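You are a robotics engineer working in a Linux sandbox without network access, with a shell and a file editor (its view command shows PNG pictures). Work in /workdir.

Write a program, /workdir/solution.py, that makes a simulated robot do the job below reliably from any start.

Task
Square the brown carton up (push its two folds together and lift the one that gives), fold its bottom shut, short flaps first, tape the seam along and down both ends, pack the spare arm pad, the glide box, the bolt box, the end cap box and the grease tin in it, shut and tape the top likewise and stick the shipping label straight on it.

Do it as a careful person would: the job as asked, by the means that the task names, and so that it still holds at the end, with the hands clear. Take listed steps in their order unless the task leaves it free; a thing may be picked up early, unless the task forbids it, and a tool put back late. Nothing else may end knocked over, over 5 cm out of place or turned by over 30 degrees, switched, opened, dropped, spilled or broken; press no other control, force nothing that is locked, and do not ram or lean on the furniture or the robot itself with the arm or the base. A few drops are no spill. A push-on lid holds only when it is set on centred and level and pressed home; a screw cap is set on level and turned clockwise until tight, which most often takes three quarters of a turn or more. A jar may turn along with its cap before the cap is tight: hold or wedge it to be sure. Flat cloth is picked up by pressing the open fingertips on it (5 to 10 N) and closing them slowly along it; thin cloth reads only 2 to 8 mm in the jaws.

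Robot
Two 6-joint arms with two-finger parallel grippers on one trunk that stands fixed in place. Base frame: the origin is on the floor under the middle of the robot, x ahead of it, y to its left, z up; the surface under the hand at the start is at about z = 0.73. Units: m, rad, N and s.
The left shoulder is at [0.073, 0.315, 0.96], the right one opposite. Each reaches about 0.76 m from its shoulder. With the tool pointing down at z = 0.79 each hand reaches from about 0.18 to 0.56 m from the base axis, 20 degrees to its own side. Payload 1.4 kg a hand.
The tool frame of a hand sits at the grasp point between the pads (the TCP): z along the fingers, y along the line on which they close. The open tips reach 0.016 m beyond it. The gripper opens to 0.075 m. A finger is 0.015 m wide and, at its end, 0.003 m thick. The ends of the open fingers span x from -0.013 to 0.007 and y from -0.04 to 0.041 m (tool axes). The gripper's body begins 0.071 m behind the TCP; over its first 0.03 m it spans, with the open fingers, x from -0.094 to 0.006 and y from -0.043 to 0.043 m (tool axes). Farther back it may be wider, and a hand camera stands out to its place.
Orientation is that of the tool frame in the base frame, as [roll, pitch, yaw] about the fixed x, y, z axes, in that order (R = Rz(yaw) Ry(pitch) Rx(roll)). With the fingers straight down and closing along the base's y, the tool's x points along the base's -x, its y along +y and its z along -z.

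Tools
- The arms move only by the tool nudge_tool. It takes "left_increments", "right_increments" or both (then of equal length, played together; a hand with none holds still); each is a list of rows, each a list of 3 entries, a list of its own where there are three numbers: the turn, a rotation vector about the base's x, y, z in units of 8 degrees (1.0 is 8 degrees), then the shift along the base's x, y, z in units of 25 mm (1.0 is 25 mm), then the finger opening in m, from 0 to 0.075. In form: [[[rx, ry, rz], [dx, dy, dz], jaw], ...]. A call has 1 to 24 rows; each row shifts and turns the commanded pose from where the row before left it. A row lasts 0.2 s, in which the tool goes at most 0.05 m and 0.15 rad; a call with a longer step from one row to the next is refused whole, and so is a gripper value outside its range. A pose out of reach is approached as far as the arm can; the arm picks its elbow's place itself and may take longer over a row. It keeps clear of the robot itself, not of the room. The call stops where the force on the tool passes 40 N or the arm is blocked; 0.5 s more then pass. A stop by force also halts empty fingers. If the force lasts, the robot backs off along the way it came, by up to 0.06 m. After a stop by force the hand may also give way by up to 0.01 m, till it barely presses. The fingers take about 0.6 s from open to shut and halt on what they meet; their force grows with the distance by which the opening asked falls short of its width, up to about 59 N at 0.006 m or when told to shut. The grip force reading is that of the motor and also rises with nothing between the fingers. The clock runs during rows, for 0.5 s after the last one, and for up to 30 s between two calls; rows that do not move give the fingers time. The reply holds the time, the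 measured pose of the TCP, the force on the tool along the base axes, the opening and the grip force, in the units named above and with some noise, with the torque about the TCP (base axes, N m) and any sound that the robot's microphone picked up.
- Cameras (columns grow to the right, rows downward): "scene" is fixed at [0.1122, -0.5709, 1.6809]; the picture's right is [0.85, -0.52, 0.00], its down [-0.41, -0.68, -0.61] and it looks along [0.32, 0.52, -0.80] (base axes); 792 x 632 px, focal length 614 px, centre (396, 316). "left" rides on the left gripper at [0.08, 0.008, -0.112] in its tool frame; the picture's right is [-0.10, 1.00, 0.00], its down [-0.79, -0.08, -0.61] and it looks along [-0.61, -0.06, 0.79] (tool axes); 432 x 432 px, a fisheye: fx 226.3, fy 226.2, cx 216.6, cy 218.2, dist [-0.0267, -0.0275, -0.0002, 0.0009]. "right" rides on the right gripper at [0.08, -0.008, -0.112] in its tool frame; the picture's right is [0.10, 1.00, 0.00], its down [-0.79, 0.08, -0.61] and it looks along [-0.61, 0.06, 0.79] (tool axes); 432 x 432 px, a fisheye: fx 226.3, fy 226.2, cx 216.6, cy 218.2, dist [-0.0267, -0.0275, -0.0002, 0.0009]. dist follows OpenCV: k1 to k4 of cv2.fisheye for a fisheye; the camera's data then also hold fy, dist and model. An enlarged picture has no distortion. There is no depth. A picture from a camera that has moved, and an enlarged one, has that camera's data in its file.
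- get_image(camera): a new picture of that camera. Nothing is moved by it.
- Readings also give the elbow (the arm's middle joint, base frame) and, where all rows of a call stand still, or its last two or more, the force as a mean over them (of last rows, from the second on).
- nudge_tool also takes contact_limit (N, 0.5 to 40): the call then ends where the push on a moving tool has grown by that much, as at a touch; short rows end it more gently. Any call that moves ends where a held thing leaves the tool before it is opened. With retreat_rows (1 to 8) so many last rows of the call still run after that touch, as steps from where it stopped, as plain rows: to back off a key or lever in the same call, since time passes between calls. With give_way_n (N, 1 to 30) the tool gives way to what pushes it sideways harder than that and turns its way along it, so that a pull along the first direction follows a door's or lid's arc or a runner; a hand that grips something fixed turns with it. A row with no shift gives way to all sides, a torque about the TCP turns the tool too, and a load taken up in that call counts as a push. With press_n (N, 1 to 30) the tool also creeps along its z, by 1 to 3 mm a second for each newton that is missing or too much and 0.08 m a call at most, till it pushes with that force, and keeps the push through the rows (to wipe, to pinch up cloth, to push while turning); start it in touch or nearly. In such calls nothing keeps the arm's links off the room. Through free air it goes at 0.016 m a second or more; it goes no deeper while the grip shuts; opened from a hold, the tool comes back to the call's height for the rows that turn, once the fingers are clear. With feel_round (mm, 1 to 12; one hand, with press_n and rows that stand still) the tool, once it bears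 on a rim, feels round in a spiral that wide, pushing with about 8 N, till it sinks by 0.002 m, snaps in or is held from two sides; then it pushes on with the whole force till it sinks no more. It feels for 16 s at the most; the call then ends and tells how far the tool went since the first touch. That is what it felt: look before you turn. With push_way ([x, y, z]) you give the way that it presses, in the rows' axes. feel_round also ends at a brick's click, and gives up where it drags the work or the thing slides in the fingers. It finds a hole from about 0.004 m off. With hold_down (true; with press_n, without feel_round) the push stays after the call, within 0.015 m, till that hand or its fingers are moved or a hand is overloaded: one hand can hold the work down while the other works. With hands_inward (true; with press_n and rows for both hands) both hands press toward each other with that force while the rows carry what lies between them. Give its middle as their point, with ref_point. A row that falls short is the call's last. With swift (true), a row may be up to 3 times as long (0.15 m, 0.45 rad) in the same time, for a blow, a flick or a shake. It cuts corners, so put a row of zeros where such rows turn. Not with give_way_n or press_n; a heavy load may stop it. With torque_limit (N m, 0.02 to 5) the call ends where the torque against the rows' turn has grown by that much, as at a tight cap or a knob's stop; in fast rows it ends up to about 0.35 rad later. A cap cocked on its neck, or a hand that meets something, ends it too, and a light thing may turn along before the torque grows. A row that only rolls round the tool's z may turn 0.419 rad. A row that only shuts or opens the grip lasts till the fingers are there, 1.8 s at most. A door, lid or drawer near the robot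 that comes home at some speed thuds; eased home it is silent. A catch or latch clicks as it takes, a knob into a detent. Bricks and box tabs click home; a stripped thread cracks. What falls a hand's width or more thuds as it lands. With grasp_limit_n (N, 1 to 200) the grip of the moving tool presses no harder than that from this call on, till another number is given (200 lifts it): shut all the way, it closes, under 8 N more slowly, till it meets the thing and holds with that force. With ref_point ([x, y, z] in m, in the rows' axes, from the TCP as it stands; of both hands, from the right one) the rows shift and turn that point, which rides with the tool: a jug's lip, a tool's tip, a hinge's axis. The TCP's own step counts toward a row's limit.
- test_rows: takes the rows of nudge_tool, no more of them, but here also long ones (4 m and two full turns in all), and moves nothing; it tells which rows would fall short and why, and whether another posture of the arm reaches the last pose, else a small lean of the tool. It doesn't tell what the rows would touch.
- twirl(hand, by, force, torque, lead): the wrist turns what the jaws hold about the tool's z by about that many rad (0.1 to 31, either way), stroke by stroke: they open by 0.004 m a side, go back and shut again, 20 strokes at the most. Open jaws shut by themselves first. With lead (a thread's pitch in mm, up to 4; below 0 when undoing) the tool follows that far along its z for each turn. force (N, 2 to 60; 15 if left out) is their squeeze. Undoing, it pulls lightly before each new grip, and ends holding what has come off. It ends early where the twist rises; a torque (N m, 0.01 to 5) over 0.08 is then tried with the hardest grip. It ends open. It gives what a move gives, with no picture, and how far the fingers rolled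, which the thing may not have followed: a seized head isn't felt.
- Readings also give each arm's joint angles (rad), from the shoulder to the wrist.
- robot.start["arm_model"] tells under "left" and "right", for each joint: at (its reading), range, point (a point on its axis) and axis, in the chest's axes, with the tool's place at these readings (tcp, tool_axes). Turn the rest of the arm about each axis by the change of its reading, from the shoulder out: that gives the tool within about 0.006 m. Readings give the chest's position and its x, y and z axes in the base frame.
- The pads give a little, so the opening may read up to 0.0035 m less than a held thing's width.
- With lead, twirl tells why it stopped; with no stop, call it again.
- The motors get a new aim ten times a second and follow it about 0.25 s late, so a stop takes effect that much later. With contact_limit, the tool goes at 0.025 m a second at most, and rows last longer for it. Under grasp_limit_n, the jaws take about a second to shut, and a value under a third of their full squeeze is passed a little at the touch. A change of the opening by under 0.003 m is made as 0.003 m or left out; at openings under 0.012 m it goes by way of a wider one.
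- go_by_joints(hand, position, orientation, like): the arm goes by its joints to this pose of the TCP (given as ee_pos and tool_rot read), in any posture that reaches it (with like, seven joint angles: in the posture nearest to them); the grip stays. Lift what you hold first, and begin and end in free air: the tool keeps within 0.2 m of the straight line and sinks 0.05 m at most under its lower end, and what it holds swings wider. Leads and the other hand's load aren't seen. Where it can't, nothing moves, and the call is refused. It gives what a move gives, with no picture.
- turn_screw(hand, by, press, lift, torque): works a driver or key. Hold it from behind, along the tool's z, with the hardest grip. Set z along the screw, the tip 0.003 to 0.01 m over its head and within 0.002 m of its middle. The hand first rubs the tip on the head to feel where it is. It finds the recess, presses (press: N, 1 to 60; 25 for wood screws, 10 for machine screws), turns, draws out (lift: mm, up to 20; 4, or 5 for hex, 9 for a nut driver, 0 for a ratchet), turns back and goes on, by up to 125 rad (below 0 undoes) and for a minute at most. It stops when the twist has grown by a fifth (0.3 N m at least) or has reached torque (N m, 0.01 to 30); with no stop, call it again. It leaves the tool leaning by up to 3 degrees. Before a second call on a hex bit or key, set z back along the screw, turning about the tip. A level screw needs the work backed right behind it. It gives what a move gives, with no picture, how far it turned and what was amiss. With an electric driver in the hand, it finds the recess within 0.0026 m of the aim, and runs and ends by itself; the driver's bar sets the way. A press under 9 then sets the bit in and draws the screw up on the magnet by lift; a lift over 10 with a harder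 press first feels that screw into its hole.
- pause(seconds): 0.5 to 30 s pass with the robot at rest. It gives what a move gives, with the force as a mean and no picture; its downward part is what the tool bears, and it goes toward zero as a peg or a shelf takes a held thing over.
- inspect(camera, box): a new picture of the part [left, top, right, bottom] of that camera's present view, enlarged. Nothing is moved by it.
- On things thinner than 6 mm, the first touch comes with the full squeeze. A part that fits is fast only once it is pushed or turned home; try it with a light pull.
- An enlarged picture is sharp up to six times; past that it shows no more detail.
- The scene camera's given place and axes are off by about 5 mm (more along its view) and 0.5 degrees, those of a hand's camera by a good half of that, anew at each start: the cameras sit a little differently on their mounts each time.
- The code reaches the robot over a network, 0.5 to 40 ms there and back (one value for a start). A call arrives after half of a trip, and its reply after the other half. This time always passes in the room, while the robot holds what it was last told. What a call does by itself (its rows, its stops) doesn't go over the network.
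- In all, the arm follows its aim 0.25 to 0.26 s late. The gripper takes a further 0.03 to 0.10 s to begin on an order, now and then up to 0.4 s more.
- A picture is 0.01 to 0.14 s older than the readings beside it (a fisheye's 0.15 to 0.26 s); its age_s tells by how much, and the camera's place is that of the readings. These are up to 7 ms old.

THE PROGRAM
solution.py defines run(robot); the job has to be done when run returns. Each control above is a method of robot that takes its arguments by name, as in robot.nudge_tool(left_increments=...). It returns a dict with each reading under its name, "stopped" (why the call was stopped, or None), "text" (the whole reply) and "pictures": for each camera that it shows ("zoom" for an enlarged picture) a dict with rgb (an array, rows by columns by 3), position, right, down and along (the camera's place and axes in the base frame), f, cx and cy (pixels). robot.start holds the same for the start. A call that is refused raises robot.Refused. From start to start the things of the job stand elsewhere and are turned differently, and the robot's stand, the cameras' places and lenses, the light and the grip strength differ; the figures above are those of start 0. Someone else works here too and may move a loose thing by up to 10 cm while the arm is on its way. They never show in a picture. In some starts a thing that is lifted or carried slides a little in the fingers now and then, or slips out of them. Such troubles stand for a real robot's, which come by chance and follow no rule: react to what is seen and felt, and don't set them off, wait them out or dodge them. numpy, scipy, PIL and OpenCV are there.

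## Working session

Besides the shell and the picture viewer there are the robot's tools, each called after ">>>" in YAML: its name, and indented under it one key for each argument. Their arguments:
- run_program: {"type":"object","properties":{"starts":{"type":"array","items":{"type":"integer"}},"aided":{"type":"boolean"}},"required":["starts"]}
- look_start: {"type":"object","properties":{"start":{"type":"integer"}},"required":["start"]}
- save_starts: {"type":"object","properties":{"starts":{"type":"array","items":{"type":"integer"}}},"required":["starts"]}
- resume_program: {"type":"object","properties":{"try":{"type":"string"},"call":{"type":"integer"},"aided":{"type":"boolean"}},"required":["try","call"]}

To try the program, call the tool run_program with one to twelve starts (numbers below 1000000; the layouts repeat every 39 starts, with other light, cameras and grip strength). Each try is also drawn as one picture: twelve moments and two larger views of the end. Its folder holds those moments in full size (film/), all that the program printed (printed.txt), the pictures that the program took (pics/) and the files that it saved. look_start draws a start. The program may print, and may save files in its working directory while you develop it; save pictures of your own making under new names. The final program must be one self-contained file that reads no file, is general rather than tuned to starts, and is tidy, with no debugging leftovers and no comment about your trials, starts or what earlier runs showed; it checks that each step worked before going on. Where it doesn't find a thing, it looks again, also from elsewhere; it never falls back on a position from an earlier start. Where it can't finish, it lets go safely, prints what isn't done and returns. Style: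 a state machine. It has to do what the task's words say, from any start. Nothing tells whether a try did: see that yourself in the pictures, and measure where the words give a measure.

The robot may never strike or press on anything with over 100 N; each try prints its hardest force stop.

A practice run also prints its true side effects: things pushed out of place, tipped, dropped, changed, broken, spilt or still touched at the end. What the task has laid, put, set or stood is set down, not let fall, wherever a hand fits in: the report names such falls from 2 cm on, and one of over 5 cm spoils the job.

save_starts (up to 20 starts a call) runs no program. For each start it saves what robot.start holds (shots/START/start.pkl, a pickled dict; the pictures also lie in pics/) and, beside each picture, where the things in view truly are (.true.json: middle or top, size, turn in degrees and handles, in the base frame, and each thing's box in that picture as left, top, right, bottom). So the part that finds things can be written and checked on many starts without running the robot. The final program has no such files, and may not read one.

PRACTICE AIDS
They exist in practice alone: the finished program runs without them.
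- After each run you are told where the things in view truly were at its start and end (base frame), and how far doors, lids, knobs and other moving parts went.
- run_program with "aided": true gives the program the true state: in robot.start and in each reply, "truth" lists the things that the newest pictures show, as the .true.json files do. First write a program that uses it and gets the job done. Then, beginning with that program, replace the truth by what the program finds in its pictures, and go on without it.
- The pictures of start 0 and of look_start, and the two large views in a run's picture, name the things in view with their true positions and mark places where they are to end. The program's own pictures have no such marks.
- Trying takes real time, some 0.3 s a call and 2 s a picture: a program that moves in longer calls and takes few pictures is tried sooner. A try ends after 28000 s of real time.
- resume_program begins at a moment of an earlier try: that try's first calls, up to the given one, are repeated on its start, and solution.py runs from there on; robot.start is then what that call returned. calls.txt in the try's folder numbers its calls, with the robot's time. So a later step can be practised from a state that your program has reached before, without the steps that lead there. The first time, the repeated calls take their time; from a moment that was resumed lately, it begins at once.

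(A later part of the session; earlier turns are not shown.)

```bash
cd /workdir; cat src/arms.py
```

```text
# ---------------------------------------------------------------- moving

STIFFNESS = vec(80, 80, 80, 9.6, 9.6, 9.6)
FRICTION = vec(0.006, 0.021, 0.0165, 0.017, 0.02, 0.014)
# The bar that the arms stand on, and the robot's mast.
TRUNK = [box(shift(-0.09, 0, 0.845), (0.47, 1.0, 0.13), GREY), disc(shift(-0.05, 0, 1.2), 0.1, 0.8, GREY)]
FIXED = TRUNK + [box(shift(0.75, 0, TABLE - 0.05), (1.0, 3.0, 0.1), GREY)]
ROOM, ELBOW_BENT = 0.025, vec(0, 0, 0.36, 0, 0, 0)


class Trouble(Exception):
    """A step didn't go as it should."""


def find_way(start, end, allowed):
    """A short row of postures from start to end over allowed ones, found by growing a tree from each; or none."""
    def free(a, b):
        return all(map(allowed, np.linspace(b, a, int(np.abs(b - a).max() / 0.06) + 2)[:-1]))

    def nearest(tree, angles):
        return min(tree, key=lambda way: np.abs(way[-1] - angles).sum())

    if free(start, end):
        return [start, end]
    chance, trees = np.random.default_rng(0), ([[start]], [[end]])
    for k in range(1500):
        aim = np.clip(start + chance.random() * (end - start) + chance.normal(0, 0.6, 6), JOINT_LOW + ELBOW_BENT + 0.1, JOINT_HIGH - 0.1)
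        way = nearest(trees[k % 2], aim)
        angles = way[-1] + (aim - way[-1]) * min(1, chance.uniform(0.05, 0.35) / np.abs(aim - way[-1]).max())
        if free(way[-1], angles):
            trees[k % 2].append(way + [angles])
            back = nearest(trees[1 - k % 2], angles)
            if free(angles, back[-1]):
                break
    else:
        return []
    way = (way + [angles] + back[::-1])[::-1 if k % 2 else 1]
    for _ in range(40):
        i, j = np.sort(chance.choice(len(way) - 1, 2, replace=False))
        a, b = (way[n] + chance.random() * (way[n + 1] - way[n]) for n in (i, j))
        if free(a, b):
            way = way[:i + 1] + [a, b] + way[j + 1:]
    short = way[:1]
    while len(way) > 1:
        way = way[max(n for n in range(1, len(way)) if n == 1 or free(way[0], way[n])):]
        short.append(way[0])
    return short


def stretched(poses, count):
    """So many poses along a row of them, after the first."""
    marks = np.linspace(0, len(poses) - 1.000001, count + 1)[1:]
    return [blend(poses[int(mark)], poses[int(mark) + 1], mark % 1) for mark in marks]


class Arm:
    """One arm: how its readings stray from the truth, what it was last told, and what it bears."""

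    def __init__(self, hand, reply):
        self.hand, self.side = hand, SIDE[hand]
        self.stray, self.friction = np.zeros(9), np.array([FRICTION, FRICTION])
        self.jaw, self.held, self.point, self.lost = 0.075, None, TIP * Z, False
        self.start_over(reply)

    def start_over(self, reply):
        self.told = read_pose(reply, self.hand)
        self.goal = self.true_pose(inverse(self.hand, self.told)[0], self.stray)
        self.lead, self.push = np.zeros(6), np.zeros(3)

    def lag(self):
        """How far friction keeps each joint behind its aim, after the way it went last."""
        return self.lead * np.where(self.lead > 0, *self.friction)

    def true_pose(self, angles, stray):
        """Where the tool is when the joints read these angles; stray holds six joint offsets and a shift."""
        return shift(stray[6:]) @ forward(self.hand, angles + stray[:6])[0]

    def set_stray(self, stray):
        self.goal, self.stray = self.true_pose(self.angles(self.goal)[0], stray), stray

    def angles(self, pose):
        """The joint readings at which the tool truly has this pose, and their margin to the joints' ends."""
        true, margin = inverse(self.hand, shift(-self.stray[6:]) @ pose)
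        angles = true - self.stray[:6]
        return angles, min(margin, (angles - JOINT_LOW).min(), (JOINT_HIGH - angles).min())

    def margin(self, pose):
        return self.angles(pose)[1]

    def ease(self, pose, others=()):
        """How well a pose is within reach: by its margin to the joints' ends and by the room for all but the fingers."""
        angles, margin = self.angles(pose)
        return min(margin, 4 * clearance(arm_balls(self.hand, angles, 0)[UPPER_BALLS:ARM_BALLS + len(PALM)], [*TRUNK, *others]))

    def easiest(self, make, options, margin=0.1):
        """The first option for which make gives poses well within reach, or else the one nearest to that."""
        margins = []
        for option in options:
            margins.append(min(map(self.ease, np.reshape(make(option), (-1, 4, 4)))))
            if margins[-1] >= margin:
                break
        return options[int(np.argmax(margins))]

    def eased(self, make, options=range(0, 60, 2), margin=0.1):
        """The pose that make gives for the easiest option."""
        return make(self.easiest(make, options, margin))

    def above(self, pose, height):
        return self.leant(raised(pose, height), 0.1, 50)

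    def leant(self, pose, margin, most):
        """A pose leaning toward the shoulder about the working point, by as few degrees as give that margin."""
        if self.margin(pose) >= margin:
            return pose
        point = apply(pose, self.point)
        axis = unit(np.cross(point - SHOULDER[self.hand], Z))
        return self.eased(lambda lean: turn(lean * DEG * axis, point) @ pose, np.arange(0, most, 1), margin)

    def balls(self, angles, jaw, loaded=True):
        balls = arm_balls(self.hand, angles + self.stray[:6], jaw) + np.r_[self.stray[6:], 0]
        if self.held and loaded:
            balls = np.vstack([balls, moved(self.true_pose(angles, self.stray) @ self.held.pose, self.held.balls)])
        return balls

    def sag(self, angles, push):
        """How far the soft joints give under a push and under the weight of what is held."""
        pose, points, axes = forward(self.hand, angles + self.stray[:6])
        torque = np.cross(axes, apply(pose, self.point) - points) @ push
        if self.held:
            torque += np.cross(axes, (pose @ self.held.pose)[:3, 3] - points) @ Z * self.held.weight
        return torque / STIFFNESS

    def route(self, goal, jaw, obstacles, other_arm=None):
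        """Poses, a row apart, that take the arm to a goal with room to spare; none if no way is found."""
        def gaps(angles):
            balls = self.balls(angles, min(jaw, self.jaw))
            return vec(clearance(balls[UPPER_BALLS:], obstacles + FIXED), ball_gap(balls[:UPPER_BALLS], balls[ARM_BALLS:]),
                       1 if other_arm is None else ball_gap(balls, other_arm))

        def roomy(angles, room=ROOM):
            need = np.min([gap + 0.04 * np.abs(angles - end).max() for end, gap in zip(ends, end_gaps)], 0)
            return (gaps(angles) > np.minimum(need, room) - 0.004).all()

        ends = [self.angles(pose)[0] for pose in (self.goal, goal)]
        end_gaps = [gaps(end) for end in ends]
        way, poses = find_way(*ends, roomy) or find_way(*ends, lambda angles: roomy(angles, 0.6 * ROOM)), []
        for a, b in zip(way, way[1:]):
            fine = [self.true_pose(angles, self.stray) for angles in np.linspace(a, b, 9)]
            count = max(pieces_between(p, q, 0.04 / 8, 0.135 / 8) for p, q in zip(fine, fine[1:]))
            poses += [self.true_pose(angles, self.stray) for angles in np.linspace(a, b, count + 1)[1:]]
        return poses


class Arms:
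    """Moves both arms in true coordinates, making up for their stray, friction and softness."""

    def __init__(self, robot):
        self.robot, self.reply = robot, robot.start
        self.arm = {hand: Arm(hand, robot.start) for hand in HANDS}
        self.heard = []

    def __getitem__(self, hand):
        return self.arm[hand]

    def call(self, name, **arguments):
        try:
            self.reply = getattr(self.robot, name)(**arguments)
        except self.robot.Refused as refusal:
            raise Trouble(f'{name} was refused: {refusal}') from refusal
        self.heard.append(str(self.reply.get('heard') or ''))

    def read(self, hand):
        return inverse(hand, read_pose(self.reply, hand))[0]

    def pose(self, hand):
        return self[hand].true_pose(self.read(hand), self[hand].stray)

    def tip(self, hand):
        return apply(self.pose(hand), self[hand].point)

    def opening(self, hand):
        return self.reply[hand + '_opening']

    def force(self, hand):
        """The push of a hand at rest, reckoned from how far its joints lag their aim."""
        arm, angles = self[hand], self.read(hand)
        lag = inverse(hand, arm.told)[0] - angles - arm.lag() - arm.sag(angles, np.zeros(3))
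        give = np.column_stack([arm.sag(angles, way) - arm.sag(angles, 0 * way) for way in np.eye(3)])
        return np.linalg.lstsq(give / FRICTION[:, None], lag / FRICTION, rcond=None)[0]

    def play(self, paths, jaws=None, pushes=None, rest=2, **options):
        """Takes each hand through its poses, a row each; jaws and pushes are one value, or a list of one for each."""
        count = max(map(len, paths.values()))
        aims = {hand: self.aims(self[hand], path, (jaws or {}).get(hand), (pushes or {}).get(hand), count, rest)
                for hand, path in paths.items()}
        rows = {hand: [] for hand in paths}
        for k in range(count + rest):
            pieces = max(pieces_between(self[hand].told, aims[hand][k][0], 0.049, 0.148) for hand in paths)
            for hand in paths:
                arm, (aim, jaw) = self[hand], aims[hand][k]
                spin = rotvec(aim[:3, :3] @ arm.told[:3, :3].T) / (8 * DEG * pieces)
                rows[hand] += [[spin.tolist(), ((aim - arm.told)[:3, 3] / (0.025 * pieces)).tolist(), jaw]] * pieces
                arm.told, arm.jaw = aim, jaw
        total = len(rows[hand])
        for part in np.array_split(np.arange(total), -(-total // 24)):
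            self.call('nudge_tool', **{hand + '_increments': [rows[hand][k] for k in part] for hand in rows}, **options)
            shortfalls = [float(length) for length in re.findall(r'short by ([\d.]+) m', self.reply['text'])]
            for hand in paths:
                self[hand].lost |= bool(self.reply['stopped'] or shortfalls)
            if self.reply['stopped'] or max(shortfalls, default=0) > 0.006:
                for hand in paths:
                    self[hand].start_over(self.reply)
                raise Trouble(self.reply['stopped'] or 'a hand fell short of its place')

    @staticmethod
    def aims(arm, path, jaw, push, count, rest):
        """What the arm must be told, row by row, so that it follows a path with a push."""
        jaws = np.atleast_1d(arm.jaw if jaw is None else jaw)
        pushes = np.atleast_2d(arm.push if push is None else push)
        if len(pushes) == 1:
            pushes = np.linspace(arm.push, pushes[0], min(count, 4) + 1)[1:]
        last, aims = arm.angles(arm.goal)[0], []
        for k in range(count + rest):
            arm.goal, arm.push = path[min(k, len(path) - 1)], pushes[min(k, len(pushes) - 1)]
            arm.goal = arm.leant(arm.goal, 0.03, 12)
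            angles = arm.angles(arm.goal)[0]
            arm.lead, last = np.clip(arm.lead + (angles - last) / 0.004, -1, 1), angles
            aim = angles + arm.lag() + arm.sag(angles, arm.push)
            aim = np.clip(aim, JOINT_LOW + ELBOW_BENT + 0.004, JOINT_HIGH - 0.004)
            aims.append((forward(arm.hand, aim)[0], float(jaws[min(k, len(jaws) - 1)])))
        return aims

    def move(self, goals, step=0.03, **rest):
        """Takes each hand straight to a pose, or through a list of them, keeping pace with the other hand."""
        ways = {hand: [self[hand].goal] + (goal if isinstance(goal, list) else [goal]) for hand, goal in goals.items()}
        paths = {hand: [] for hand in ways}
        for k in range(1, max(map(len, ways.values()))):
            legs = {hand: (way[min(k - 1, len(way) - 1)], way[min(k, len(way) - 1)]) for hand, way in ways.items()}
            count = max(pieces_between(a, b, step, 0.12) for a, b in legs.values())
            for hand, (a, b) in legs.items():
                paths[hand] += [blend(a, b, (i + 1) / count) for i in range(count)]
        self.play(paths, **rest)

    def stay(self, rows=1, jaws=None, pushes=None, **options):
        """Changes the jaws or the pushes where the hands stand."""
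        self.play({hand: [self[hand].goal] * rows for hand in {**(jaws or {}), **(pushes or {})}}, jaws, pushes, **options)

    def ease_off(self, *hands):
        """Takes the pushes off, and lets the hands stay where they have got to."""
        self.play({hand: [self.pose(hand)] * 2 for hand in hands}, pushes={hand: 0 * Z for hand in hands}, rest=0)

    def wait(self, seconds):
        self.call('pause', seconds=seconds)

    def settle(self, *hands):
        """Takes out what friction has left of the way, in free air."""
        for _ in range(2):
            paths = {}
            for hand in hands:
                arm = self[hand]
                error = arm.angles(arm.goal)[0] - self.read(hand)
                off = np.abs(error) > 0.005
                if off.any():
                    learnt = off * error * np.array([arm.lead == 1, arm.lead == -1]) * arm.lead
                    arm.friction = np.clip(arm.friction + learnt, -0.01, 0.05)
                    arm.lead = np.where(off, np.sign(error), arm.lead)
                    paths[hand] = [arm.goal]
            if paths:
                self.play(paths)

    def anchor(self, hand):
        """Makes the arm's command known again after a stop, by naming the present pose outright."""
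        arm, reply = self[hand], self.reply
        self.call('go_by_joints', hand=hand, position=reply[hand + '_ee_pos'], orientation=reply[hand + '_tool_rot'],
                  like=reply[hand + '_joint angles'])
        arm.start_over(reply)
        arm.lost = False

    def plan(self, goals, obstacles, jaws):
        """Ways through free air to poses, round whatever is in the way: one set if the hands can go together, else
        one for each in turn. None if no way is found."""
        def balls(hand, pose):
            return self[hand].balls(self[hand].angles(pose)[0], min(jaws[hand], self[hand].jaw))

        ends = {hand: (self[hand].goal, goals.get(hand, self[hand].goal)) for hand in HANDS}
        ways = {hand: self[hand].route(ends[hand][1], jaws[hand], obstacles) for hand in HANDS}
        if not all(ways.values()):
            return None
        count = max(map(len, ways.values()))
        ways = {hand: stretched([self[hand].goal] + way, count) for hand, way in ways.items()}
        need = min(ROOM, *(ball_gap(*map(balls, HANDS, pair)) for pair in zip(*ends.values()))) - 0.004
        if all(ball_gap(*map(balls, HANDS, pair)) > need for pair in zip(*ways.values())):
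            return [{hand: ways[hand] for hand in goals}]
        for one, other in (HANDS, HANDS[::-1]):
            ways = {one: self[one].route(ends[one][1], jaws[one], obstacles, balls(other, ends[other][0])),
                    other: self[other].route(ends[other][1], jaws[other], obstacles, balls(one, ends[one][1]))}
            if all(ways.values()):
                return [{hand: way} for hand, way in ways.items() if hand in goals]
        return None

    def travel(self, goals, obstacles, jaws=None):
        """Takes the hands through free air to poses, and tells whether a way was found."""
        if any(self[hand].margin(goal) < -0.05 for hand, goal in goals.items()):
            raise Trouble("a hand can't reach its place")
        jaws = {hand: (jaws or {}).get(hand, self[hand].jaw) for hand in HANDS}
        legs = self.plan(goals, obstacles, jaws)
        for ways in legs or ():
            self.follow(ways, jaws)
        return bool(legs)

    def follow(self, ways, jaws):
        """Plays ways through free air; jaws close before them and open after them. There an arm that was stopped
        earlier learns its command anew."""
        for hand in ways:
            self[hand].friction = (self[hand].friction + FRICTION) / 2
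        self.play({hand: [self[hand].goal] * 2 + way for hand, way in ways.items()},
                  {hand: [min(jaws[hand], self[hand].jaw)] * (1 + len(way)) + [jaws[hand]] for hand, way in ways.items()})
        for hand, way in ways.items():
            if self[hand].lost:
                self.anchor(hand)
                self.move({hand: way[-1]})
```

```bash
cd /workdir; cat src/eyes.py src/poses.py
```

```text
# ---------------------------------------------------------------- knowing where things are

ITEMS = ('spare arm pad', 'glide box', 'bolt box', 'end cap box', 'grease tin')
CAMERAS = ('scene',) + HANDS
STRAY_SIGMA = vec(0.007, 0.005, 0.004, 0.05, 0.02, 0.04, 0.003, 0.004, 0.002)
SCENE_SIGMA, MOUNT_SIGMA = vec(0.005, 0.005, 0.008, 0.009, 0.009, 0.009), vec(0.002, 0.002, 0.004, 0.005, 0.005, 0.005)
WRIST_LEVER = 0.21
FLAT = 2 * DEG
SPREADS, NEAR_SPREADS = (12, 9, 6, 4, 3, 2, 1.5, 1.3), (12, 9, 6, 4, 3, 3)
WELL_MET, BARELY_MET, HARDLY_MET = 0.45, 0.25, 0.18

Held = namedtuple('Held', 'name pose balls weight width')


class Eyes:
    """Keeps the places of the carton and the other things, and brings them up to date from pictures."""

    def __init__(self, robot, arms):
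        self.robot, self.arms = robot, arms
        self.mount = {camera: np.zeros(6) for camera in CAMERAS}
        self.likely = {camera: (np.zeros(6), MOUNT_SIGMA if camera in HANDS else SCENE_SIGMA) for camera in CAMERAS}
        self.fitting = {hand: inv(read_pose(robot.start, hand)) @ View(robot.start['pictures'][hand]).pose for hand in HANDS}
        self.scene = View(robot.start['pictures']['scene'])
        self.grey, self.things, self.load, self.missing = {}, {}, {}, set()
        self.carton, self.leaflet = None, []

    def camera_pose(self, view, stray, mount):
        if view.camera == 'scene':
            return nudged(view.pose_told, mount)
        return nudged(self.arms[view.camera].true_pose(view.angles, stray) @ self.fitting[view.camera], mount)

    def look(self, *cameras):
        return [self.view_of(camera, self.robot.get_image(camera=camera)['pictures'][camera]) for camera in cameras]

    def overlook(self, point, radius):
        """The fixed camera's enlarged picture of what lies round a point."""
        size = vec(*self.scene.free.shape[::-1])
        half = np.minimum(radius * self.scene.focal / np.linalg.norm(point - self.scene.pose[:3, 3]), size / 2 - 1)
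        middle = np.clip(self.scene.project(point)[0], half, size - half)
        corners = np.r_[middle - half, middle + half].astype(int).tolist()
        return [self.view_of('scene', self.robot.inspect(camera='scene', box=corners)['pictures']['zoom'])]

    def view_of(self, camera, picture):
        """A picture with its camera's true pose, its colours balanced and the arms masked."""
        view = View(picture)
        view.camera, view.pose_told, stray = camera, view.pose, None
        if camera in HANDS:
            view.angles, stray = inverse(camera, view.pose @ inv(self.fitting[camera]))[0], self.arms[camera].stray
        view.pose = self.camera_pose(view, stray, self.mount[camera])
        view.trust = min(1.0, (700 / view.focal[0]) ** 1.5)
        for hand in HANDS:
            angles, jaw = self.arms.read(hand), self.arms.opening(hand)
            balls = self.arms[hand].balls(angles, jaw, False)
            view.hide_balls(balls[:WRIST_BALLS] if hand == camera else balls, 0.008)
            for hull in hand_hulls(jaw, 0.0025) if hand == camera else ():
                view.hide(apply(self.arms.pose(hand), hull))
        if camera not in self.grey:
            self.grey[camera] = view.table_grey()
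        view.tints -= self.grey[camera]
        return view

    def parts(self, *but):
        """All that is known to be there, the held things too, but for those named."""
        poses = dict(self.things)
        poses.update({name: self.carton.place @ pose for name, pose in self.load.items() if 'carton' not in but})
        poses.update({arm.held.name: self.arms.pose(arm.hand) @ arm.held.pose for arm in self.arms.arm.values() if arm.held})
        parts = [part for name, pose in poses.items() if name not in but for part in placed(pose, SHAPES[name])]
        return parts + (self.carton.parts() if self.carton and 'carton' not in but else [])

    @staticmethod
    def hunt(shape, guess, views, reach, swing):
        """The pose near a guess at which a shape lies best over its colours, and its score."""
        sectors, found = int(np.ceil(swing / 0.4)) or 1, []
        for yaw in np.linspace(-swing, swing, 2 * sectors + 1)[1::2]:
            pose = slid(guess, (0, 0, yaw))
            move, score = search(placed(pose, shape), pose[:3, 3], views, reach, swing / sectors)
            found.append((slid(pose, move), score))
        return max(found, key=lambda pair: pair[1])

    def first_look(self, views):
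        """Finds the carton and the boards roughly, each in the picture that shows it best."""
        flat = Carton(np.eye(4), LYING, FLAT, np.zeros(4))
        wanted = {'carton': (flat.parts(), level(0.45, 0.08, 0), 0.22, 0.8),
                  'order board': (SHAPES['order board'], level(0.52, 0.36, 0), 0.22, 0.6),
                  'packing board': (SHAPES['packing board'], level(0.52, -0.38, 0), 0.22, 0.6)}
        for name, (shape, guess, reach, swing) in wanted.items():
            found = [(self.hunt(shape, guess, [view], reach, swing), view.camera) for view in views]
            (pose, score), _ = max(found, key=lambda one: one[0][1] * (1.5 if one[1] == 'scene' else 1))
            if score < 0.15:
                raise Trouble(f"can't see the {name}")
            self.things[name] = pose
        self.carton = flat._replace(place=self.things.pop('carton'))

    def find_small_things(self, views):
        """Finds what lies on the two boards."""
        order, packing = (raised(self.things[name], BOARD) for name in ('order board', 'packing board'))
        wanted = {name: (SHAPES[name], order, 0 if SHAPES[name][0].disc else np.pi / 2) for name in ITEMS}
        wanted['gun'] = (SHAPES['gun'], raised(packing, GUN_HEIGHT), 0.8)
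        wanted['feeder'] = (SHAPES['feeder'] + placed(LABEL_ON_FEEDER, SHAPES['label']), packing, 0.8)
        for name, (shape, guess, swing) in wanted.items():
            self.things[name], score = self.hunt(shape, guess, views, 0.18, swing)
            if score < 0.05:
                raise Trouble(f"can't see the {name}")
        self.things['label'] = self.things['feeder'] @ LABEL_ON_FEEDER

    def find_leaflet(self, clearest, views):
        """Finds the leaflet that stands behind the carton, if there is one."""
        guess, _ = self.hunt(DRAWINGS, level(0.73, 0, 0), clearest, 0.22, 0.4)
        pose, met = self.adjust(LEAFLET, guess, (0.015, 0.015, 0, 0, 0, 0.12), views)
        note('leaflet', met=met, at=list(pose[:2, 3]), turn=heading(pose) / DEG)  # dev
        self.leaflet = placed(pose, LEAFLET) if met > BARELY_MET else []

    def sight_fingertips(self, hand, views):
        """Learns where a hand's camera sits from where the open fingertips show: they stay dark in all its pictures."""
        views, seen = [view for view in views if view.camera == hand], []
        light = np.max([np.exp(view.tints[..., 2]) for view in views], 0)
        for u, v in views[0].project(OPEN_TIPS, self.fitting[hand]).astype(int) - 20:
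            patch = cv2.resize(light[v:v + 40, u:u + 40], None, fx=4, fy=4, interpolation=cv2.INTER_CUBIC)
            blobs = cv2.connectedComponents((patch < np.percentile(patch, (3, 60)).mean()).astype(np.uint8))[1]
            rows, columns = np.nonzero(blobs == np.bincount(blobs[-1], blobs[-1] > 0).argmax())
            seen.append((u + (columns[rows < rows.min() + 8].mean() - 1.5) / 4, v + rows.min() / 4 - 0.5))

        def misfit(x):
            return np.r_[(views[0].project(OPEN_TIPS, nudged(self.fitting[hand], x * MOUNT_SIGMA)) - seen).ravel() / 0.3, x]

        best = least_squares(misfit, np.zeros(6))
        if best.cost < 25:
            self.likely[hand] = (best.x * MOUNT_SIGMA, MOUNT_SIGMA * (0.1, 0.1, 0.1, 1, 1, 1))

    def calibrate(self, views, spreads):
        """Fits the strays of the arms, the mounts of the cameras and the places of all things to the pictures."""
        names, carton = list(self.things), self.carton.parts()

        def unpack(x):
            strays = dict(zip(HANDS, x[:18].reshape(2, 9) + np.outer(x[[3, 12]], WRIST_LEVER * np.eye(9)[6])))
            return strays, dict(zip(CAMERAS, x[18:36].reshape(3, 6))), x[36:].reshape(-1, 3)

        def build(x):
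            strays, mounts, moves = unpack(x)
            parts = placed(slid(self.carton.place, moves[0]) @ inv(self.carton.place), carton)
            for name, move in zip(names, moves[1:]):
                parts += placed(slid(self.things[name], move), SHAPES[name])
            return parts, [self.camera_pose(view, strays.get(view.camera), mounts[view.camera]) for view in views]

        strays = [self.arms[hand].stray - self.arms[hand].stray[3] * WRIST_LEVER * np.eye(9)[6] for hand in HANDS]
        x = np.concatenate(strays + [self.mount[camera] for camera in CAMERAS] + [np.zeros(3 + 3 * len(names))])
        likely, sigma = np.hstack([(0 * STRAY_SIGMA, STRAY_SIGMA)] * 2 + [self.likely[camera] for camera in CAMERAS]
                                  + [((0, 0, 0), (0.03, 0.03, 0.1))] * (1 + len(names)))
        x, met = fit(build, x, sigma, views, spreads=spreads, spacing=0.015, likely=likely)
        strays, self.mount, moves = unpack(x)
        self.carton = self.carton._replace(place=slid(self.carton.place, moves[0]))
        self.things = {name: slid(self.things[name], move) for name, move in zip(names, moves[1:])}
        for hand in HANDS:
            self.arms[hand].set_stray(strays[hand])
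        for view in views:
            view.pose = self.camera_pose(view, strays.get(view.camera), self.mount[view.camera])
        return met

    def fit_carton(self, guess, views, opening, flaps):
        """The carton near a guess that agrees best with the pictures; opening and flaps tell how unsure those are."""
        def carton(x):
            return Carton(slid(guess.place, x), guess.stance, guess.opening + x[3], guess.flaps + x[4:])

        sigma = np.r_[0.02, 0.02, 0.1, opening, np.ones(4) * flaps] + 1e-5
        x, met = fit(lambda x: (carton(x).parts(), [view.pose for view in views]), np.zeros(8), sigma, views,
                     self.parts('carton'), SPREADS)
        return carton(x), met

    def find_carton(self, views, guesses=None, opening=0.0, flaps=0.02):
        """Brings the carton up to date, looking farther round if it isn't where it was thought to be."""
        guesses = guesses or [self.carton]
        found = [self.fit_carton(guess, views, opening, flaps) for guess in guesses]
        if max(met for _, met in found) < WELL_MET:
            for guess in guesses:
                place, _ = self.hunt(placed(inv(guess.place), guess.parts()), guess.place, views, 0.13, 0.8)
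                found.append(self.fit_carton(guess._replace(place=place), views, opening, flaps))
        carton, met = max(found, key=lambda pair: pair[1])
        note('carton', met=[m for _, m in found], carton=carton, views=views)  # dev
        if met < BARELY_MET:
            raise Trouble("can't make out the carton")
        self.carton = carton
        return carton

    def tape_on_top(self, views):
        """Whether the standing carton's taped end is up; if it isn't, the pictures show its inside there."""
        seam = apply(raised(self.carton.place, 2 * CREASES[0] + FLAP + CARD), np.linspace(-0.1 * Y, 0.1 * Y, 40))
        tints = np.vstack([tints[free] for tints, free in (view.sample(view.project(seam)) for view in views)])
        return 2 * likeness(tints, AMBER).sum() > likeness(tints, BROWN).sum()

    def adjust(self, shape, pose, sigma, views, but=None, spreads=SPREADS):
        """The pose near a guess at which a shape agrees best with the pictures; sigma goes by the guess's own axes."""
        cameras = [view.pose for view in views]
        x, met = fit(lambda x: (placed(nudged(pose, x), shape), cameras), np.zeros(6), np.add(sigma, 1e-5), views,
                     self.parts(but), spreads, 0.006)
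        return nudged(pose, x), met

    def on_board(self, board, pose):
        return within(self.things[board], 2 * SHAPES[board][0].half[:2], pose)

    def in_carton(self, pose):
        return self.carton.stance == ON_BOTTOM and within(self.carton.place, (WIDTH, LENGTH), pose)

    def let_down(self, name, pose):
        """A loose thing's pose, lying on the board or the table under it."""
        if name not in ITEMS + ('gun',) or self.in_carton(pose):
            return pose
        support = TABLE + BOARD * any(self.on_board(board, pose) for board in ('order board', 'packing board'))
        return level(*pose[:2, 3], heading(pose), support + GUN_HEIGHT * (name == 'gun'))

    def find(self, name, views, sure=True, reach=0.13):
        """Brings a thing's place up to date, looking farther round if it isn't where it was thought to be."""
        shape, guess, sigma = SHAPES[name], self.let_down(name, self.things[name]), (0.015, 0.015, 0.002, 0, 0, 0.12)
        found = [self.adjust(shape, guess, sigma, views, name)]
        if found[0][1] < WELL_MET or not sure:
            guess, _ = self.hunt(shape, guess, views, reach, {'grease tin': 0, 'gun': np.pi}.get(name, np.pi / 2))
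            found.append(self.adjust(shape, self.let_down(name, guess), sigma, views, name))
        pose, met = max(found, key=lambda pair: pair[1])
        note('find', met=[m for _, m in found], thing=(name, pose), views=views)  # dev
        if met < BARELY_MET:
            self.missing.add(name)
            raise Trouble(f"can't make out the {name}")
        self.missing.discard(name)
        self.things[name] = pose
        return pose

    def find_held(self, hand, views):
        """Brings up to date how a thing sits in the jaws: it may have slid or swivelled between them."""
        arm, tool_pose = self.arms[hand], self.arms.pose(hand)
        held, found = arm.held, []
        for swivel in (0, -0.18, 0.18, -0.4, 0.4):
            found.append(self.adjust(placed(held.pose, SHAPES[held.name]), tool_pose @ turn(swivel * Y),
                                     (0.008, 0.002, 0.008, 0.02, 0.1, 0.02), views, held.name, NEAR_SPREADS))
            if found[0][1] >= WELL_MET:
                break
        moved_tool, met = max(found, key=lambda pair: pair[1])
        note('held', met=[m for _, m in found], thing=(held.name, moved_tool @ held.pose), views=views, moved=(inv(tool_pose) @ moved_tool)[:3, 3] * 1000, turned=rotvec((inv(tool_pose) @ moved_tool)[:3, :3]) / DEG)  # dev
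        if met >= HARDLY_MET:
            arm.held = held._replace(pose=inv(tool_pose) @ moved_tool @ held.pose)
        return met >= HARDLY_MET


# ---------------------------------------------------------------- where the hands go

LEFT_FOLD, RIGHT_FOLD = LENGTH / 2, -LENGTH / 2 - WIDTH
LID, END, CRADLE_JAW, PINCH_DEPTH = CREASES[0] + CARD, LENGTH / 2 + CARD, 0.06, 0.018
PINCHED = CREASES[1] + FLAP - PINCH_DEPTH
CARRYING_GRIP = tool((-0.075, -0.015, -0.004), (np.tan(10 * DEG), 0, -1), -X)
TAPING_GRIP = tool((-0.075, -0.015, -0.004), (np.tan(12 * DEG), 0, -1), X)
GUN_BALLS = np.vstack([chain((-0.14, -0.015, 0), (-0.03, -0.015, 0), 0.019, 6),
                       chain(ROLLER - 0.016 * Z, ROLLER + 0.016 * Z, 0.014, 3), [[0.11, -0.025, 0, 0.028]],
                       [(0.036 + 0.03 * np.cos(a), 0.0095 + 0.03 * np.sin(a), 0, 0.028) for a in np.arange(8) * np.pi / 4]])
# Views for matching arms and cameras: the fingertips from the carton's middle, forward lean, inward tilt, roll.
SURVEY = (((-0.03, 0.17, 0.045), 10, 30, 0), ((0.0, 0.13, 0.12), 20, 40, 85), ((0.0, 0.26, 0.16), 10, -15, -70),
          ((-0.06, 0.14, 0.17), 55, 10, 20), ((-0.02, 0.33, 0.15), 10, 0, 10))


def slanted(hand, place, point, lean, tilt, camera=-X):
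    """Fingertips at a point of a place, pointing down, ahead by lean and toward the other hand by tilt (degrees)."""
    return place @ poke(point, (np.tan(lean * DEG), -SIDE[hand] * np.tan(tilt * DEG), -1), camera)


def park(hand):
    return slanted(hand, np.eye(4), (0.335, SIDE[hand] * 0.42, 0.985), 14, 6)


def survey_pose(hand, middle, view, more):
    (x, y, z), lean, tilt, roll = view
    pose = slanted(hand, level(np.clip(middle[0], 0.42, 0.44), middle[1], 0), (x, SIDE[hand] * y, z), lean + more, tilt)
    return pose @ turn(SIDE[hand] * roll * DEG * Z)


def right_fold(opening):
    """How far the right fold goes left and up as the lying carton opens (degrees)."""
    a = opening * DEG
    return WIDTH * vec(0, np.cos(FLAT) - np.cos(a), np.sin(a) - np.sin(FLAT)) - CARD * np.sin(a) * Y


def cradle(place, opening, lean, out=0.0):
    """The right hand's open jaws over the lying carton's upper right corner."""
    tilt = np.interp(opening, (40, 93, 111), (25, 32, 6))
    sin, cos = np.sin(tilt * DEG), np.cos(tilt * DEG)
    sunk = np.interp(opening, (60, 90, 93, 111), (CRADLE_JAW * sin * sin / cos, 0, 0, -0.009))
    corner = vec(0, RIGHT_FOLD, 0.014) + right_fold(opening)
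    return slanted('right', place, corner + (0, CRADLE_JAW / 2 * cos + sunk - out, -CRADLE_JAW / 2 * sin), lean, tilt)


def pinch(hand, middle, opening, slope, depth=PINCH_DEPTH):
    """Jaws round the edge of a short flap of the open tube, sloping down to the front wall by so many degrees."""
    wall = middle @ wall_frames(opening)[2 - SIDE[hand]]
    way = vec(np.cos(slope * DEG), -SIDE[hand] * np.sin(slope * DEG), 0)
    return wall @ poke((depth - CREASES[1] - FLAP, 0, 0), way, -SIDE[hand] * Y)


def tipped(start, end, angle, lift):
    """The tube's middle on its way from lying at start to standing at end, as it turns over its far flaps' edges."""
    first, a = apply(start, -PINCHED * X), angle * DEG
    spot = [np.interp(angle, (0, 50, 90), way) for way in zip(first, (0.375, end[1, 3]), end[:2, 3])]
    yaw = np.interp(angle, (0, 50, 90), (heading(start), 0, heading(end)))
    z = TABLE + (PINCHED + CREASES[0] + FLAP) * np.sin(a) + (WIDTH / 2 + CARD) * np.cos(a) + lift
    return level(spot[0], spot[1], yaw, z) @ turn(a * Y) @ shift(PINCHED * X)


def on_flap(angle, reach, half, crease, off):
    """How far from the standing carton's middle, and how high over it, fingertips are that touch a flap."""
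    sin, cos = np.sin(angle * DEG), np.cos(angle * DEG)
    return half - reach * sin + off * cos, crease + reach * cos + off * sin


def flap_under(hand, centre, short, tip):
    """The angle of the flap under a hand's fingertips, and how far they are from its crease."""
    point = apply(inv(centre), tip)
    inward, up = (WIDTH, LENGTH)[short] / 2 - SIDE[hand] * point[short], point[2] - CREASES[short]
    reach = np.hypot(inward, up)
    return (np.arctan2(inward, up) + np.arcsin(min(1, 0.007 / reach))) / DEG, reach


def on_short_flap(hand, centre, angle, reach, lean, off=0.007):
    """Fingertips on a short flap; as it goes down, the hand's camera swings outward, clear of the long flaps."""
    y, z = on_flap(angle, reach, LENGTH / 2, CREASES[1], off)
    tilts, roll = dict(left=((25, 25, 25, 24), 90), right=((10, 18, 25, 17), -75))[hand]
    swung = np.interp(angle, (45, 95), (0, 1))
    return slanted(hand, centre, (0.015 * (swung - 1), SIDE[hand] * y, z), lean, np.interp(angle, (0, 50, 90, 120), tilts),
                   rot(-swung * roll * DEG * Z) @ -X)


def on_long_flap(hand, centre, angle, reach, lean, off=0.007):
    """The left hand works the back flap and the right hand the front one."""
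    x, z = on_flap(angle, reach, WIDTH / 2, CREASES[0], off)
    if hand == 'left':
        return slanted(hand, centre, (x, 0.06, z), lean, 45, Y)
    return slanted(hand, centre, (-x, 0.06, z), 35 + lean / 2, 30)


def on_both_flaps(centre, angle):
    """The left hand's pose and opening for holding both long flaps down."""
    x, z = on_flap(angle, 0.064, WIDTH / 2, CREASES[0], 0.007)
    return slanted('left', centre, (0, 0.06, z), 0, 45, Y), min(0.075, 2 * x - 0.003)


def brace(centre, height):
    """The left fingertips on the shut carton, beside the gun's way."""
    return slanted('left', centre, (0.06, 0.08, LID + height), -35, 55, Y)


def rolling(centre, y, z, pitch):
    """The gun with its roller at a point over the seam, trailing its nose, which points down by so many degrees."""
    return centre @ shift(0, y, z) @ turn(-np.pi / 2 * Z) @ turn(pitch * DEG * Y) @ turn(np.pi / 2 * X) @ shift(-ROLLER)


def on_long_wall(hand, place, opening, height, swing, out=0.0):
    """Shut fingertips against the middle of a long wall of the standing carton, swung along it by so many degrees."""
    side, sin, cos = SIDE[hand], np.sin(50 * DEG), np.cos(50 * DEG)
    way = vec(-side * cos, -side * sin * np.sin(swing * DEG), -sin * np.cos(swing * DEG))
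    point = side * (WIDTH / 2 * vec(np.sin(opening), -np.cos(opening), 0) + (0.009 + out) * X) + height * Z
    pose = place @ poke(point, way, -place[0, :3])
    return pose @ turn(dict(left=20, right=60)[hand] * DEG * Z)


def label_grip(slope, yaw):
    """Jaws round the near end of the label, sloping down and turned to the left by so many degrees."""
    return shift(-0.039 * X) @ turn(yaw * DEG * Z) @ poke(0 * X, (1, 0, -np.tan(slope * DEG)), -Y)
```

```bash
cd /workdir; grep -n "taped\|TROUBLE\|STATE\|mark" runs/086_start55/log.txt | cut -c1-220 | tail -50
```

```text
152:304 taped rips [3 12 3] snaps [0 0 0] cut 49
207:396    TROUBLE pack stopped in row 5 (left hand): the held thing left the tool; the commanded pose is now the measured one T[0.374 0.015 0.782] a[0.00 0.00 1.00] b-129 tilt -0 open 87.7 bot 90/90/90/90 top 1/0/0/0 F 
383:735 taped rips [3 14 4] snaps [1 0 1] cut 45
385:740    TROUBLE tape the tape didn't stick all the way T[0.462 -0.042 0.782] a[0.00 0.00 1.00] b-127 tilt -0 open 88.6 bot 90/90/90/90 top 90/92/90/94 F [0 0 1] [-9 -4 9]
475:846 taped rips [4 13 4] snaps [1 0 1] cut 49
476:851    TROUBLE tape the tape didn't stick all the way T[0.462 -0.042 0.782] a[0.00 -0.00 1.00] b-126 tilt -0 open 88.6 bot 90/90/90/90 top 90/92/90/94 F [ 1 -1 -2] [-7 -3 8]
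563:956 taped rips [2 13 4] snaps [1 0 1] cut 45
565:961    TROUBLE tape the tape didn't stick all the way T[0.463 -0.041 0.782] a[0.00 0.00 1.00] b-126 tilt -0 open 88.6 bot 90/90/90/90 top 90/92/90/94 F [0 0 2] [-7 -3 7]
653:1067 taped rips [3 12 4] snaps [2 0 1] cut 49
654:1072    TROUBLE tape the tape didn't stick all the way T[0.463 -0.041 0.782] a[0.00 0.00 1.00] b-126 tilt -0 open 88.6 bot 90/90/90/90 top 90/92/90/94 F [ 0 -1 -1] [-7 -3 7]
741:1177 taped rips [4 12 4] snaps [1 0 1] cut 45
```

```bash
cd /workdir; sed -n 322,384p runs/086_start55/log.txt | cut -c1-200
```

```text
689   roll to [-138 67] off [ 2 -6 4] steer [-4 4 2] F [ 0.5 0.2 -1.4] extra 0.00 heard 
690    ! nudge_tool {'heard': 'rip'}
690   roll to [-127 72] off [-6 5 -7] steer [-5 7 0] F [ 0.3 0.1 -0.5] extra 0.00 heard rip
691   roll to [-112 70] off [-4 4 -5] steer [-2 4 3] F [ 0.4 0.1 -0.5] extra 0.00 heard 
692    ! nudge_tool {'heard': 'rip'}
692   roll to [-112 67] off [-4 4 -3] steer [0 2 6] F [ 0.5 -0. -4.9] extra 0.00 heard rip
693    ! nudge_tool {'heard': 'rip'}
693   roll to [-112 67] off [ 4 -3 -8] steer [2 0 0] F [-0.5 0.2 -8.3] extra 0.00 heard rip
694    ! nudge_tool {'heard': 'rip'}
694   roll to [-102 67] off [ 2 -7 -6] steer [0 2 0] F [-0.1 0.4 -8.4] extra -0.13 heard rip
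695   roll to [-92 67] off [-2 -6 -6] steer [-1 5 0] F [ 0.5 0.6 -8.6] extra -0.35 heard 
696    ! nudge_tool {'heard': 'rip'}
696   roll to [-82 67] off [-1 -6 -5] steer [0 9 0] F [ 0.8 0.7 -8.4] extra -0.65 heard rip
697   roll to [-72 67] off [-1 -3 -5] steer [ 1 12 0] F [ 0.6 0.8 -7.7] extra -0.86 heard 
698    ! nudge_tool {'heard': 'rip'}
698   roll to [-62 67] off [-1 -2 -5] steer [ 1 13 0] F [ 0.6 0.8 -8.2] extra -0.72 heard rip
699   roll to [-52 67] off [ 0 -1 -5] steer [ 1 15 0] F [ 0.8 0.8 -8.4] extra -0.84 heard 
700    ! nudge_tool {'heard': 'rip'}
700   roll to [-42 67] off [-1 0 -4] steer [ 2 15 0] F [ 0.5 0.9 -7.7] extra -1.00 heard rip
701   roll to [-32 67] off [ 0 -2 -5] steer [ 2 15 0] F [ 0.5 1. -8. ] extra -0.85 heard 
702    ! nudge_tool {'heard': 'rip'}
702   roll to [-22 67] off [ 0 -2 -5] steer [ 2 16 0] F [ 0.3 1.1 -7.7] extra -0.86 heard rip
703   roll to [-12 67] off [ 1 -1 -5] steer [ 2 17 0] F [-0.2 1.2 -7.4] extra -0.69 heard 
704    ! nudge_tool {'heard': 'rip'}
704   roll to [-2 67] off [ 0 -1 -5] steer [ 1 18 0] F [-0.3 1.2 -7.5] extra -0.38 heard rip
709 held met [0.63] moved [0.4 0.2 2.7] turned [ 0.1 2.2 -0.1] gun at 0.480 -0.057 0.993 -48 err 2.9 1.0 -1.1 mm -10.8 deg
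709 carton met [0.73] at 0.462 -0.040 53 open 92 flaps 91/90/91/90 err [-0.1 2.7 0.7] -0.2 tilt -0 open 88.6 bot 90/90/90/90 top 90/92/90/94
712    ! nudge_tool {'heard': 'rip'}
712   roll to [8 67] off [-3 8 -5] steer [ 1 18 0] F [-0.4 0.9 -7.4] extra 0.00 heard rip
713   roll to [18 67] off [-2 0 -5] steer [ 3 14 0] F [-2.1 1.8 -5.2] extra 0.31 heard 
714   roll to [28 67] off [ 0 -1 -5] steer [ 4 15 0] F [-5.3 3. -2.9] extra 1.71 heard 
715   roll to [38 67] off [-1 -3 -7] steer [ 4 15 0] F [-8. 4.6 -1.7] extra 4.00 heard 
716    ! nudge_tool {'heard': 'rip'}
716   roll to [48 67] off [-2 -2 -7] steer [ 5 16 0] F [-8.9 5.6 -0.5] extra 4.00 heard rip
717   roll to [58 67] off [ 4 -9 -9] steer [ 6 17 0] F [-9.8 7. -0.9] extra 4.00 heard 
718   roll to [68 67] off [ 2 -8 -9] steer [ 4 21 0] F [-11. 8.6 -0.2] extra 4.00 heard 
719    ! nudge_tool {'heard': 'rip'}
719   roll to [78 67] off [ -2 -5 -10] steer [ 2 25 0] F [-9.1 7.9 -2.5] extra 4.00 heard rip
720    ! nudge_tool {'heard': 'rip'}
720   roll to [88 67] off [ 1 2 -9] steer [ 4 25 0] F [-8.2 7.2 -2.9] extra 4.00 heard rip
721    ! nudge_tool {'heard': 'rip'}
721   roll to [98 67] off [ 1 6 -8] steer [ 3 24 0] F [-6.7 6.2 -4.2] extra 4.00 heard rip
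722   roll to [108 67] off [ 1 3 -8] steer [ 3 21 0] F [-6.4 6.4 -4.4] extra 4.00 heard 
723   roll to [108 69] off [ 4 11 -4] steer [ 2 19 0] F [-3.3 3.5 4.2] extra 0.00 heard 
724   roll to [130 70] off [ 3 9 -7] steer [ 0 14 2] F [-4.8 4.6 6.2] extra 0.00 heard 
725   roll to [141 57] off [-10 -5 -15] steer [-1 9 5] F [-5.4 5.9 6.9] extra 0.00 heard 
726   roll to [139 41] off [-1 0 -4] steer [ 4 12 13] F [-4.8 5.5 6.5] extra 0.00 heard 
727   roll to [131 40] off [-1 0 -3] steer [ 4 11 15] F [-5.1 5.7 6.5] extra 0.00 heard 
728    ! nudge_tool {'heard': 'rip'}
728   roll to [130 40] off [-1 -3 0] steer [ 5 11 16] F [-5.1 2.9 6.2] extra 0.00 heard rip
729   roll to [130 40] off [ 0 -8 7] steer [ 5 0 16] F [-3.3 -2.1 4.6] extra 0.00 heard 
730    ! nudge_tool {'heard': 'rip'}
730   roll to [130 32] off [ -1 -11 0] steer [ 6 0 13] F [-3.2 -3.8 4.6] extra 1.97 heard rip
731   roll to [130 24] off [ -1 -14 2] steer [ 6 0 13] F [-3.7 -4.3 4.7] extra 3.00 heard 
732    ! nudge_tool {'heard': 'rip'}
732   roll to [130 16] off [ 0 -14 1] steer [ 7 0 12] F [-3.7 -4.6 4.2] extra 3.00 heard rip
733   roll to [130 8] off [ 0 -14 1] steer [ 7 0 11] F [-3.6 -4.9 3.8] extra 3.00 heard 
734    ! nudge_tool {'heard': 'snap, rip'}
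734   roll to [130 0] off [ -1 -14 0] steer [ 7 0 11] F [-2.6 -5.6 3. ] extra 3.00 heard snap, rip
735    ! nudge_tool {'heard': 'rip'}
735   roll to [130 0] off [ 3 -13 5] steer [ 7 0 11] F [-5.6 0. 5.6] extra 0.00 heard rip
735 taped rips [3 14 4] snaps [1 0 1] cut 45
739    ! nudge_tool {'heard': 'snap'}
```

```bash
cd /workdir; grep -h "taped" runs/08[3-6]*/log.txt | cut -c1-100 | sort -k3 | awk '{$1="";print}' | sort | uniq -c; ls runs/086_start55/film; cat dev/pc
```

```text
      1  taped rips [2 13 4] snaps [1 0 1] cut 45
      2  taped rips [3 11 3] snaps [0 0 0] cut 49
      1  taped rips [3 11 3] snaps [0 0 0] cut 53
      2  taped rips [3 11 4] snaps [0 0 1] cut 45
      2  taped rips [3 12 3] snaps [0 0 0] cut 45
     12  taped rips [3 12 3] snaps [0 0 0] cut 49
      5  taped rips [3 12 3] snaps [0 0 0] cut 53
      7  taped rips [3 12 4] snaps [0 0 1] cut 45
      1  taped rips [3 12 4] snaps [2 0 1] cut 49
      1  taped rips [3 14 4] snaps [1 0 1] cut 45
      1  taped rips [4 12 4] snaps [1 0 1] cut 45
      1  taped rips [4 13 4] snaps [1 0 1] cut 49
00_0s.png
01_54s.png
02_104s.png
03_150s.png
04_238s.png
05_366s.png
06_567s.png
07_786s.png
08_1002s.png
09_1174s.png
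10_1446s.png
11_1670s.png
#!/usr/bin/env python3
# pc RUN size cols call call ...: sheet of the pictures taken at these calls
exec(open('/workdir/dev/lab.py').read())
run='/workdir/runs/'+sys.argv[1]; s=int(sys.argv[2]); ims=[]
calls=[int(l.split()[0]) for l in open(run+'/calls.txt') if l.split()[0].isdigit() and l.split()[3] in('get_image','inspect')]
files=sorted(glob.glob(run+'/pics/*.png'),key=lambda f:int(os.path.basename(f).split('_')[0]));
files=files[len(files)-len(calls):] if len(files)>=len(calls) else files
calls=calls[len(calls)-len(files):]
for n in sys.argv[4:]:
    f=files[int(np.argmin(np.abs(np.array(calls)-int(n))))]; i=cv2.imread(f); i=cv2.resize(i,None,fx=s/max(i.shape),fy=s/max(i.shape),interpolation=cv2.INTER_AREA); cv2.putText(i,n+' '+os.path.basename(f),(3,14),0,.5,(0,255,255)); ims.append(i)
sheet(ims,int(sys.argv[3]))
```

```bash
cd /workdir; sed -n 290,323p runs/086_start55/log.txt | cut -c1-200; dev/pc 086_start55 520 3 675 676 677 707 708 709; echo; sed -n 1,5p runs/086_start55/calls.txt
```

```text
620 carton met [0.58] at 0.460 -0.046 51 open 92 flaps 0/91/-2/88 err [0.8 0.6 0.8] -0.3 tilt -0 open 87.8 bot 90/90/90/90 top -1/86/-1/94
620 == fold_long t=860
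624 carton met [0.57] at 0.461 -0.045 51 open 92 flaps -0/94/-2/87 err [1.4 2. 0.7] -0.7 tilt -0 open 87.8 bot 90/90/90/90 top -1/86/-1/94
627    stroke 16 10 tips 15 14 reach 69 44 T[0.464 -0.043 0.782] a[-0.00 0.00 1.00] b-127 tilt 0 open 88.0 bot 90/90/90/90 top 11/86/13/94 F [-4 -4 0] [ 2 5 -3]
629    stroke 34 10 tips 27 15 reach 68 44 T[0.464 -0.043 0.782] a[0.00 -0.00 1.00] b-127 tilt -0 open 88.1 bot 90/90/90/90 top 11/86/25/94 F [-4 -5 -3] [ 2 4 -3]
633    stroke 30 16 tips 26 19 reach 54 65 T[0.463 -0.043 0.782] a[0.00 0.00 1.00] b-127 tilt -0 open 88.3 bot 90/90/90/90 top 16/86/22/94 F [-3 -4 -4] [ 2 5 -3]
635    stroke 30 50 tips 25 54 reach 54 62 T[0.463 -0.043 0.782] a[0.00 0.00 1.00] b-127 tilt -0 open 88.6 bot 90/90/90/90 top 50/88/22/94 F [-3 -4 -3] [ 3 4 -5]
639    stroke 32 48 tips 28 53 reach 67 63 T[0.463 -0.043 0.782] a[0.00 0.00 1.00] b-127 tilt -0 open 88.6 bot 90/90/90/90 top 49/88/26/94 F [-5 -4 -1] [ 3 4 -5]
641    stroke 50 52 tips 47 57 reach 65 62 T[0.463 -0.043 0.782] a[0.00 0.00 1.00] b-127 tilt -0 open 88.6 bot 90/90/90/90 top 53/88/44/94 F [-4 -3 -3] [ 3 4 -5]
643    stroke 70 70 tips 78 76 reach 62 62 T[0.463 -0.043 0.782] a[0.00 0.00 1.00] b-127 tilt 0 open 88.6 bot 90/90/90/90 top 72/89/75/94 F [-3 -1 -3] [ 2 3 -7]
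645    stroke 90 90 tips 94 93 reach 61 61 T[0.463 -0.043 0.782] a[0.00 0.00 1.00] b-127 tilt -0 open 88.6 bot 90/90/90/90 top 90/91/90/94 F [ 0 -1 -6] [ 1 2 -8]
650 carton met [0.57] at 0.464 -0.040 53 open 92 flaps 54/90/54/90 err [1.3 2.8 0.6] -0.4 tilt -0 open 88.6 bot 90/90/90/90 top 53/88/54/94
650 == tape t=898
655 find met [0.56] gun at 0.437 -0.520 0.773 41 err -1.4 -3.2 2.4 mm -0.4 deg
660 find met [0.50] gun at 0.436 -0.520 0.774 41 err -2.2 -3.7 2.9 mm -0.1 deg
661    down r dp [ 3 1 -3] F [-1.8 -0.2 2.8] jaw 74.8
664    grip r dp [ 1 -1 -2] F [-0.7 0.5 0.8] jaw 21.9
670 held met [0.61] moved [ 1.6 -0.9 0.9] turned [ 0.3 -1.5 -0.8] gun at 0.638 -0.162 0.916 -54 err 3.0 -1.1 3.5 mm 10.0 deg
670 carton met [0.66] at 0.463 -0.042 53 open 92 flaps 55/90/53/90 err [0.4 1. 0.7] -0.2 tilt -0 open 88.6 bot 90/90/90/90 top 53/88/54/94
677 held met [0.60] moved [-0. 0.1 -1.1] turned [ 0.1 -0.4 -0.1] gun at 0.639 -0.162 0.919 -17 err 3.7 -1.6 3.6 mm -85.4 deg
677 carton met [0.53] at 0.460 -0.038 53 open 92 flaps 90/90/90/90 err [-2.7 5.1 0.6] 0.3 tilt 0 open 88.6 bot 90/90/90/90 top 90/88/90/94
681   roll to [-136 3] off [ -4 -6 -12] steer [0 0 0] F [ 0.9 3.4 -0.7] extra 0.00 heard 
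682    ! nudge_tool {'heard': 'rip, snap, rip'}
682   roll to [-136 3] off [ 3 -2 2] steer [2 0 6] F [ 1.3 5.8 -1.8] extra 0.00 heard rip, snap, rip
683   roll to [-136 12] off [3 0 1] steer [0 0 5] F [ 0.8 5.8 -1.2] extra 0.11 heard 
684    ! nudge_tool {'heard': 'rip'}
684   roll to [-136 21] off [4 0 0] steer [-1 0 4] F [-0.1 5.9 -0.9] extra 0.21 heard rip
685   roll to [-136 30] off [2 1 4] steer [-4 0 4] F [ 0.8 5.9 -2.3] extra 0.28 heard 
686    ! nudge_tool {'heard': 'rip'}
686   roll to [-136 37] off [1 1 0] steer [-5 0 3] F [ 0.6 6. -2.2] extra 0.34 heard rip
687   roll to [-136 42] off [0 1 1] steer [-5 0 3] F [ 0.8 6. -2.4] extra 0.35 heard 
688   roll to [-138 43] off [-3 -8 1] steer [-5 0 2] F [ 1.8 0.2 -2.4] extra 0.00 heard 
689   roll to [-138 67] off [ 2 -6 4] steer [-4 4 2] F [ 0.5 0.2 -1.4] extra 0.00 heard 
690    ! nudge_tool {'heard': 'rip'}

1 3.6 s nudge_tool
2 3.6 s get_image
3 3.7 s get_image
4 3.7 s get_image
5 12.9 s nudge_tool
```

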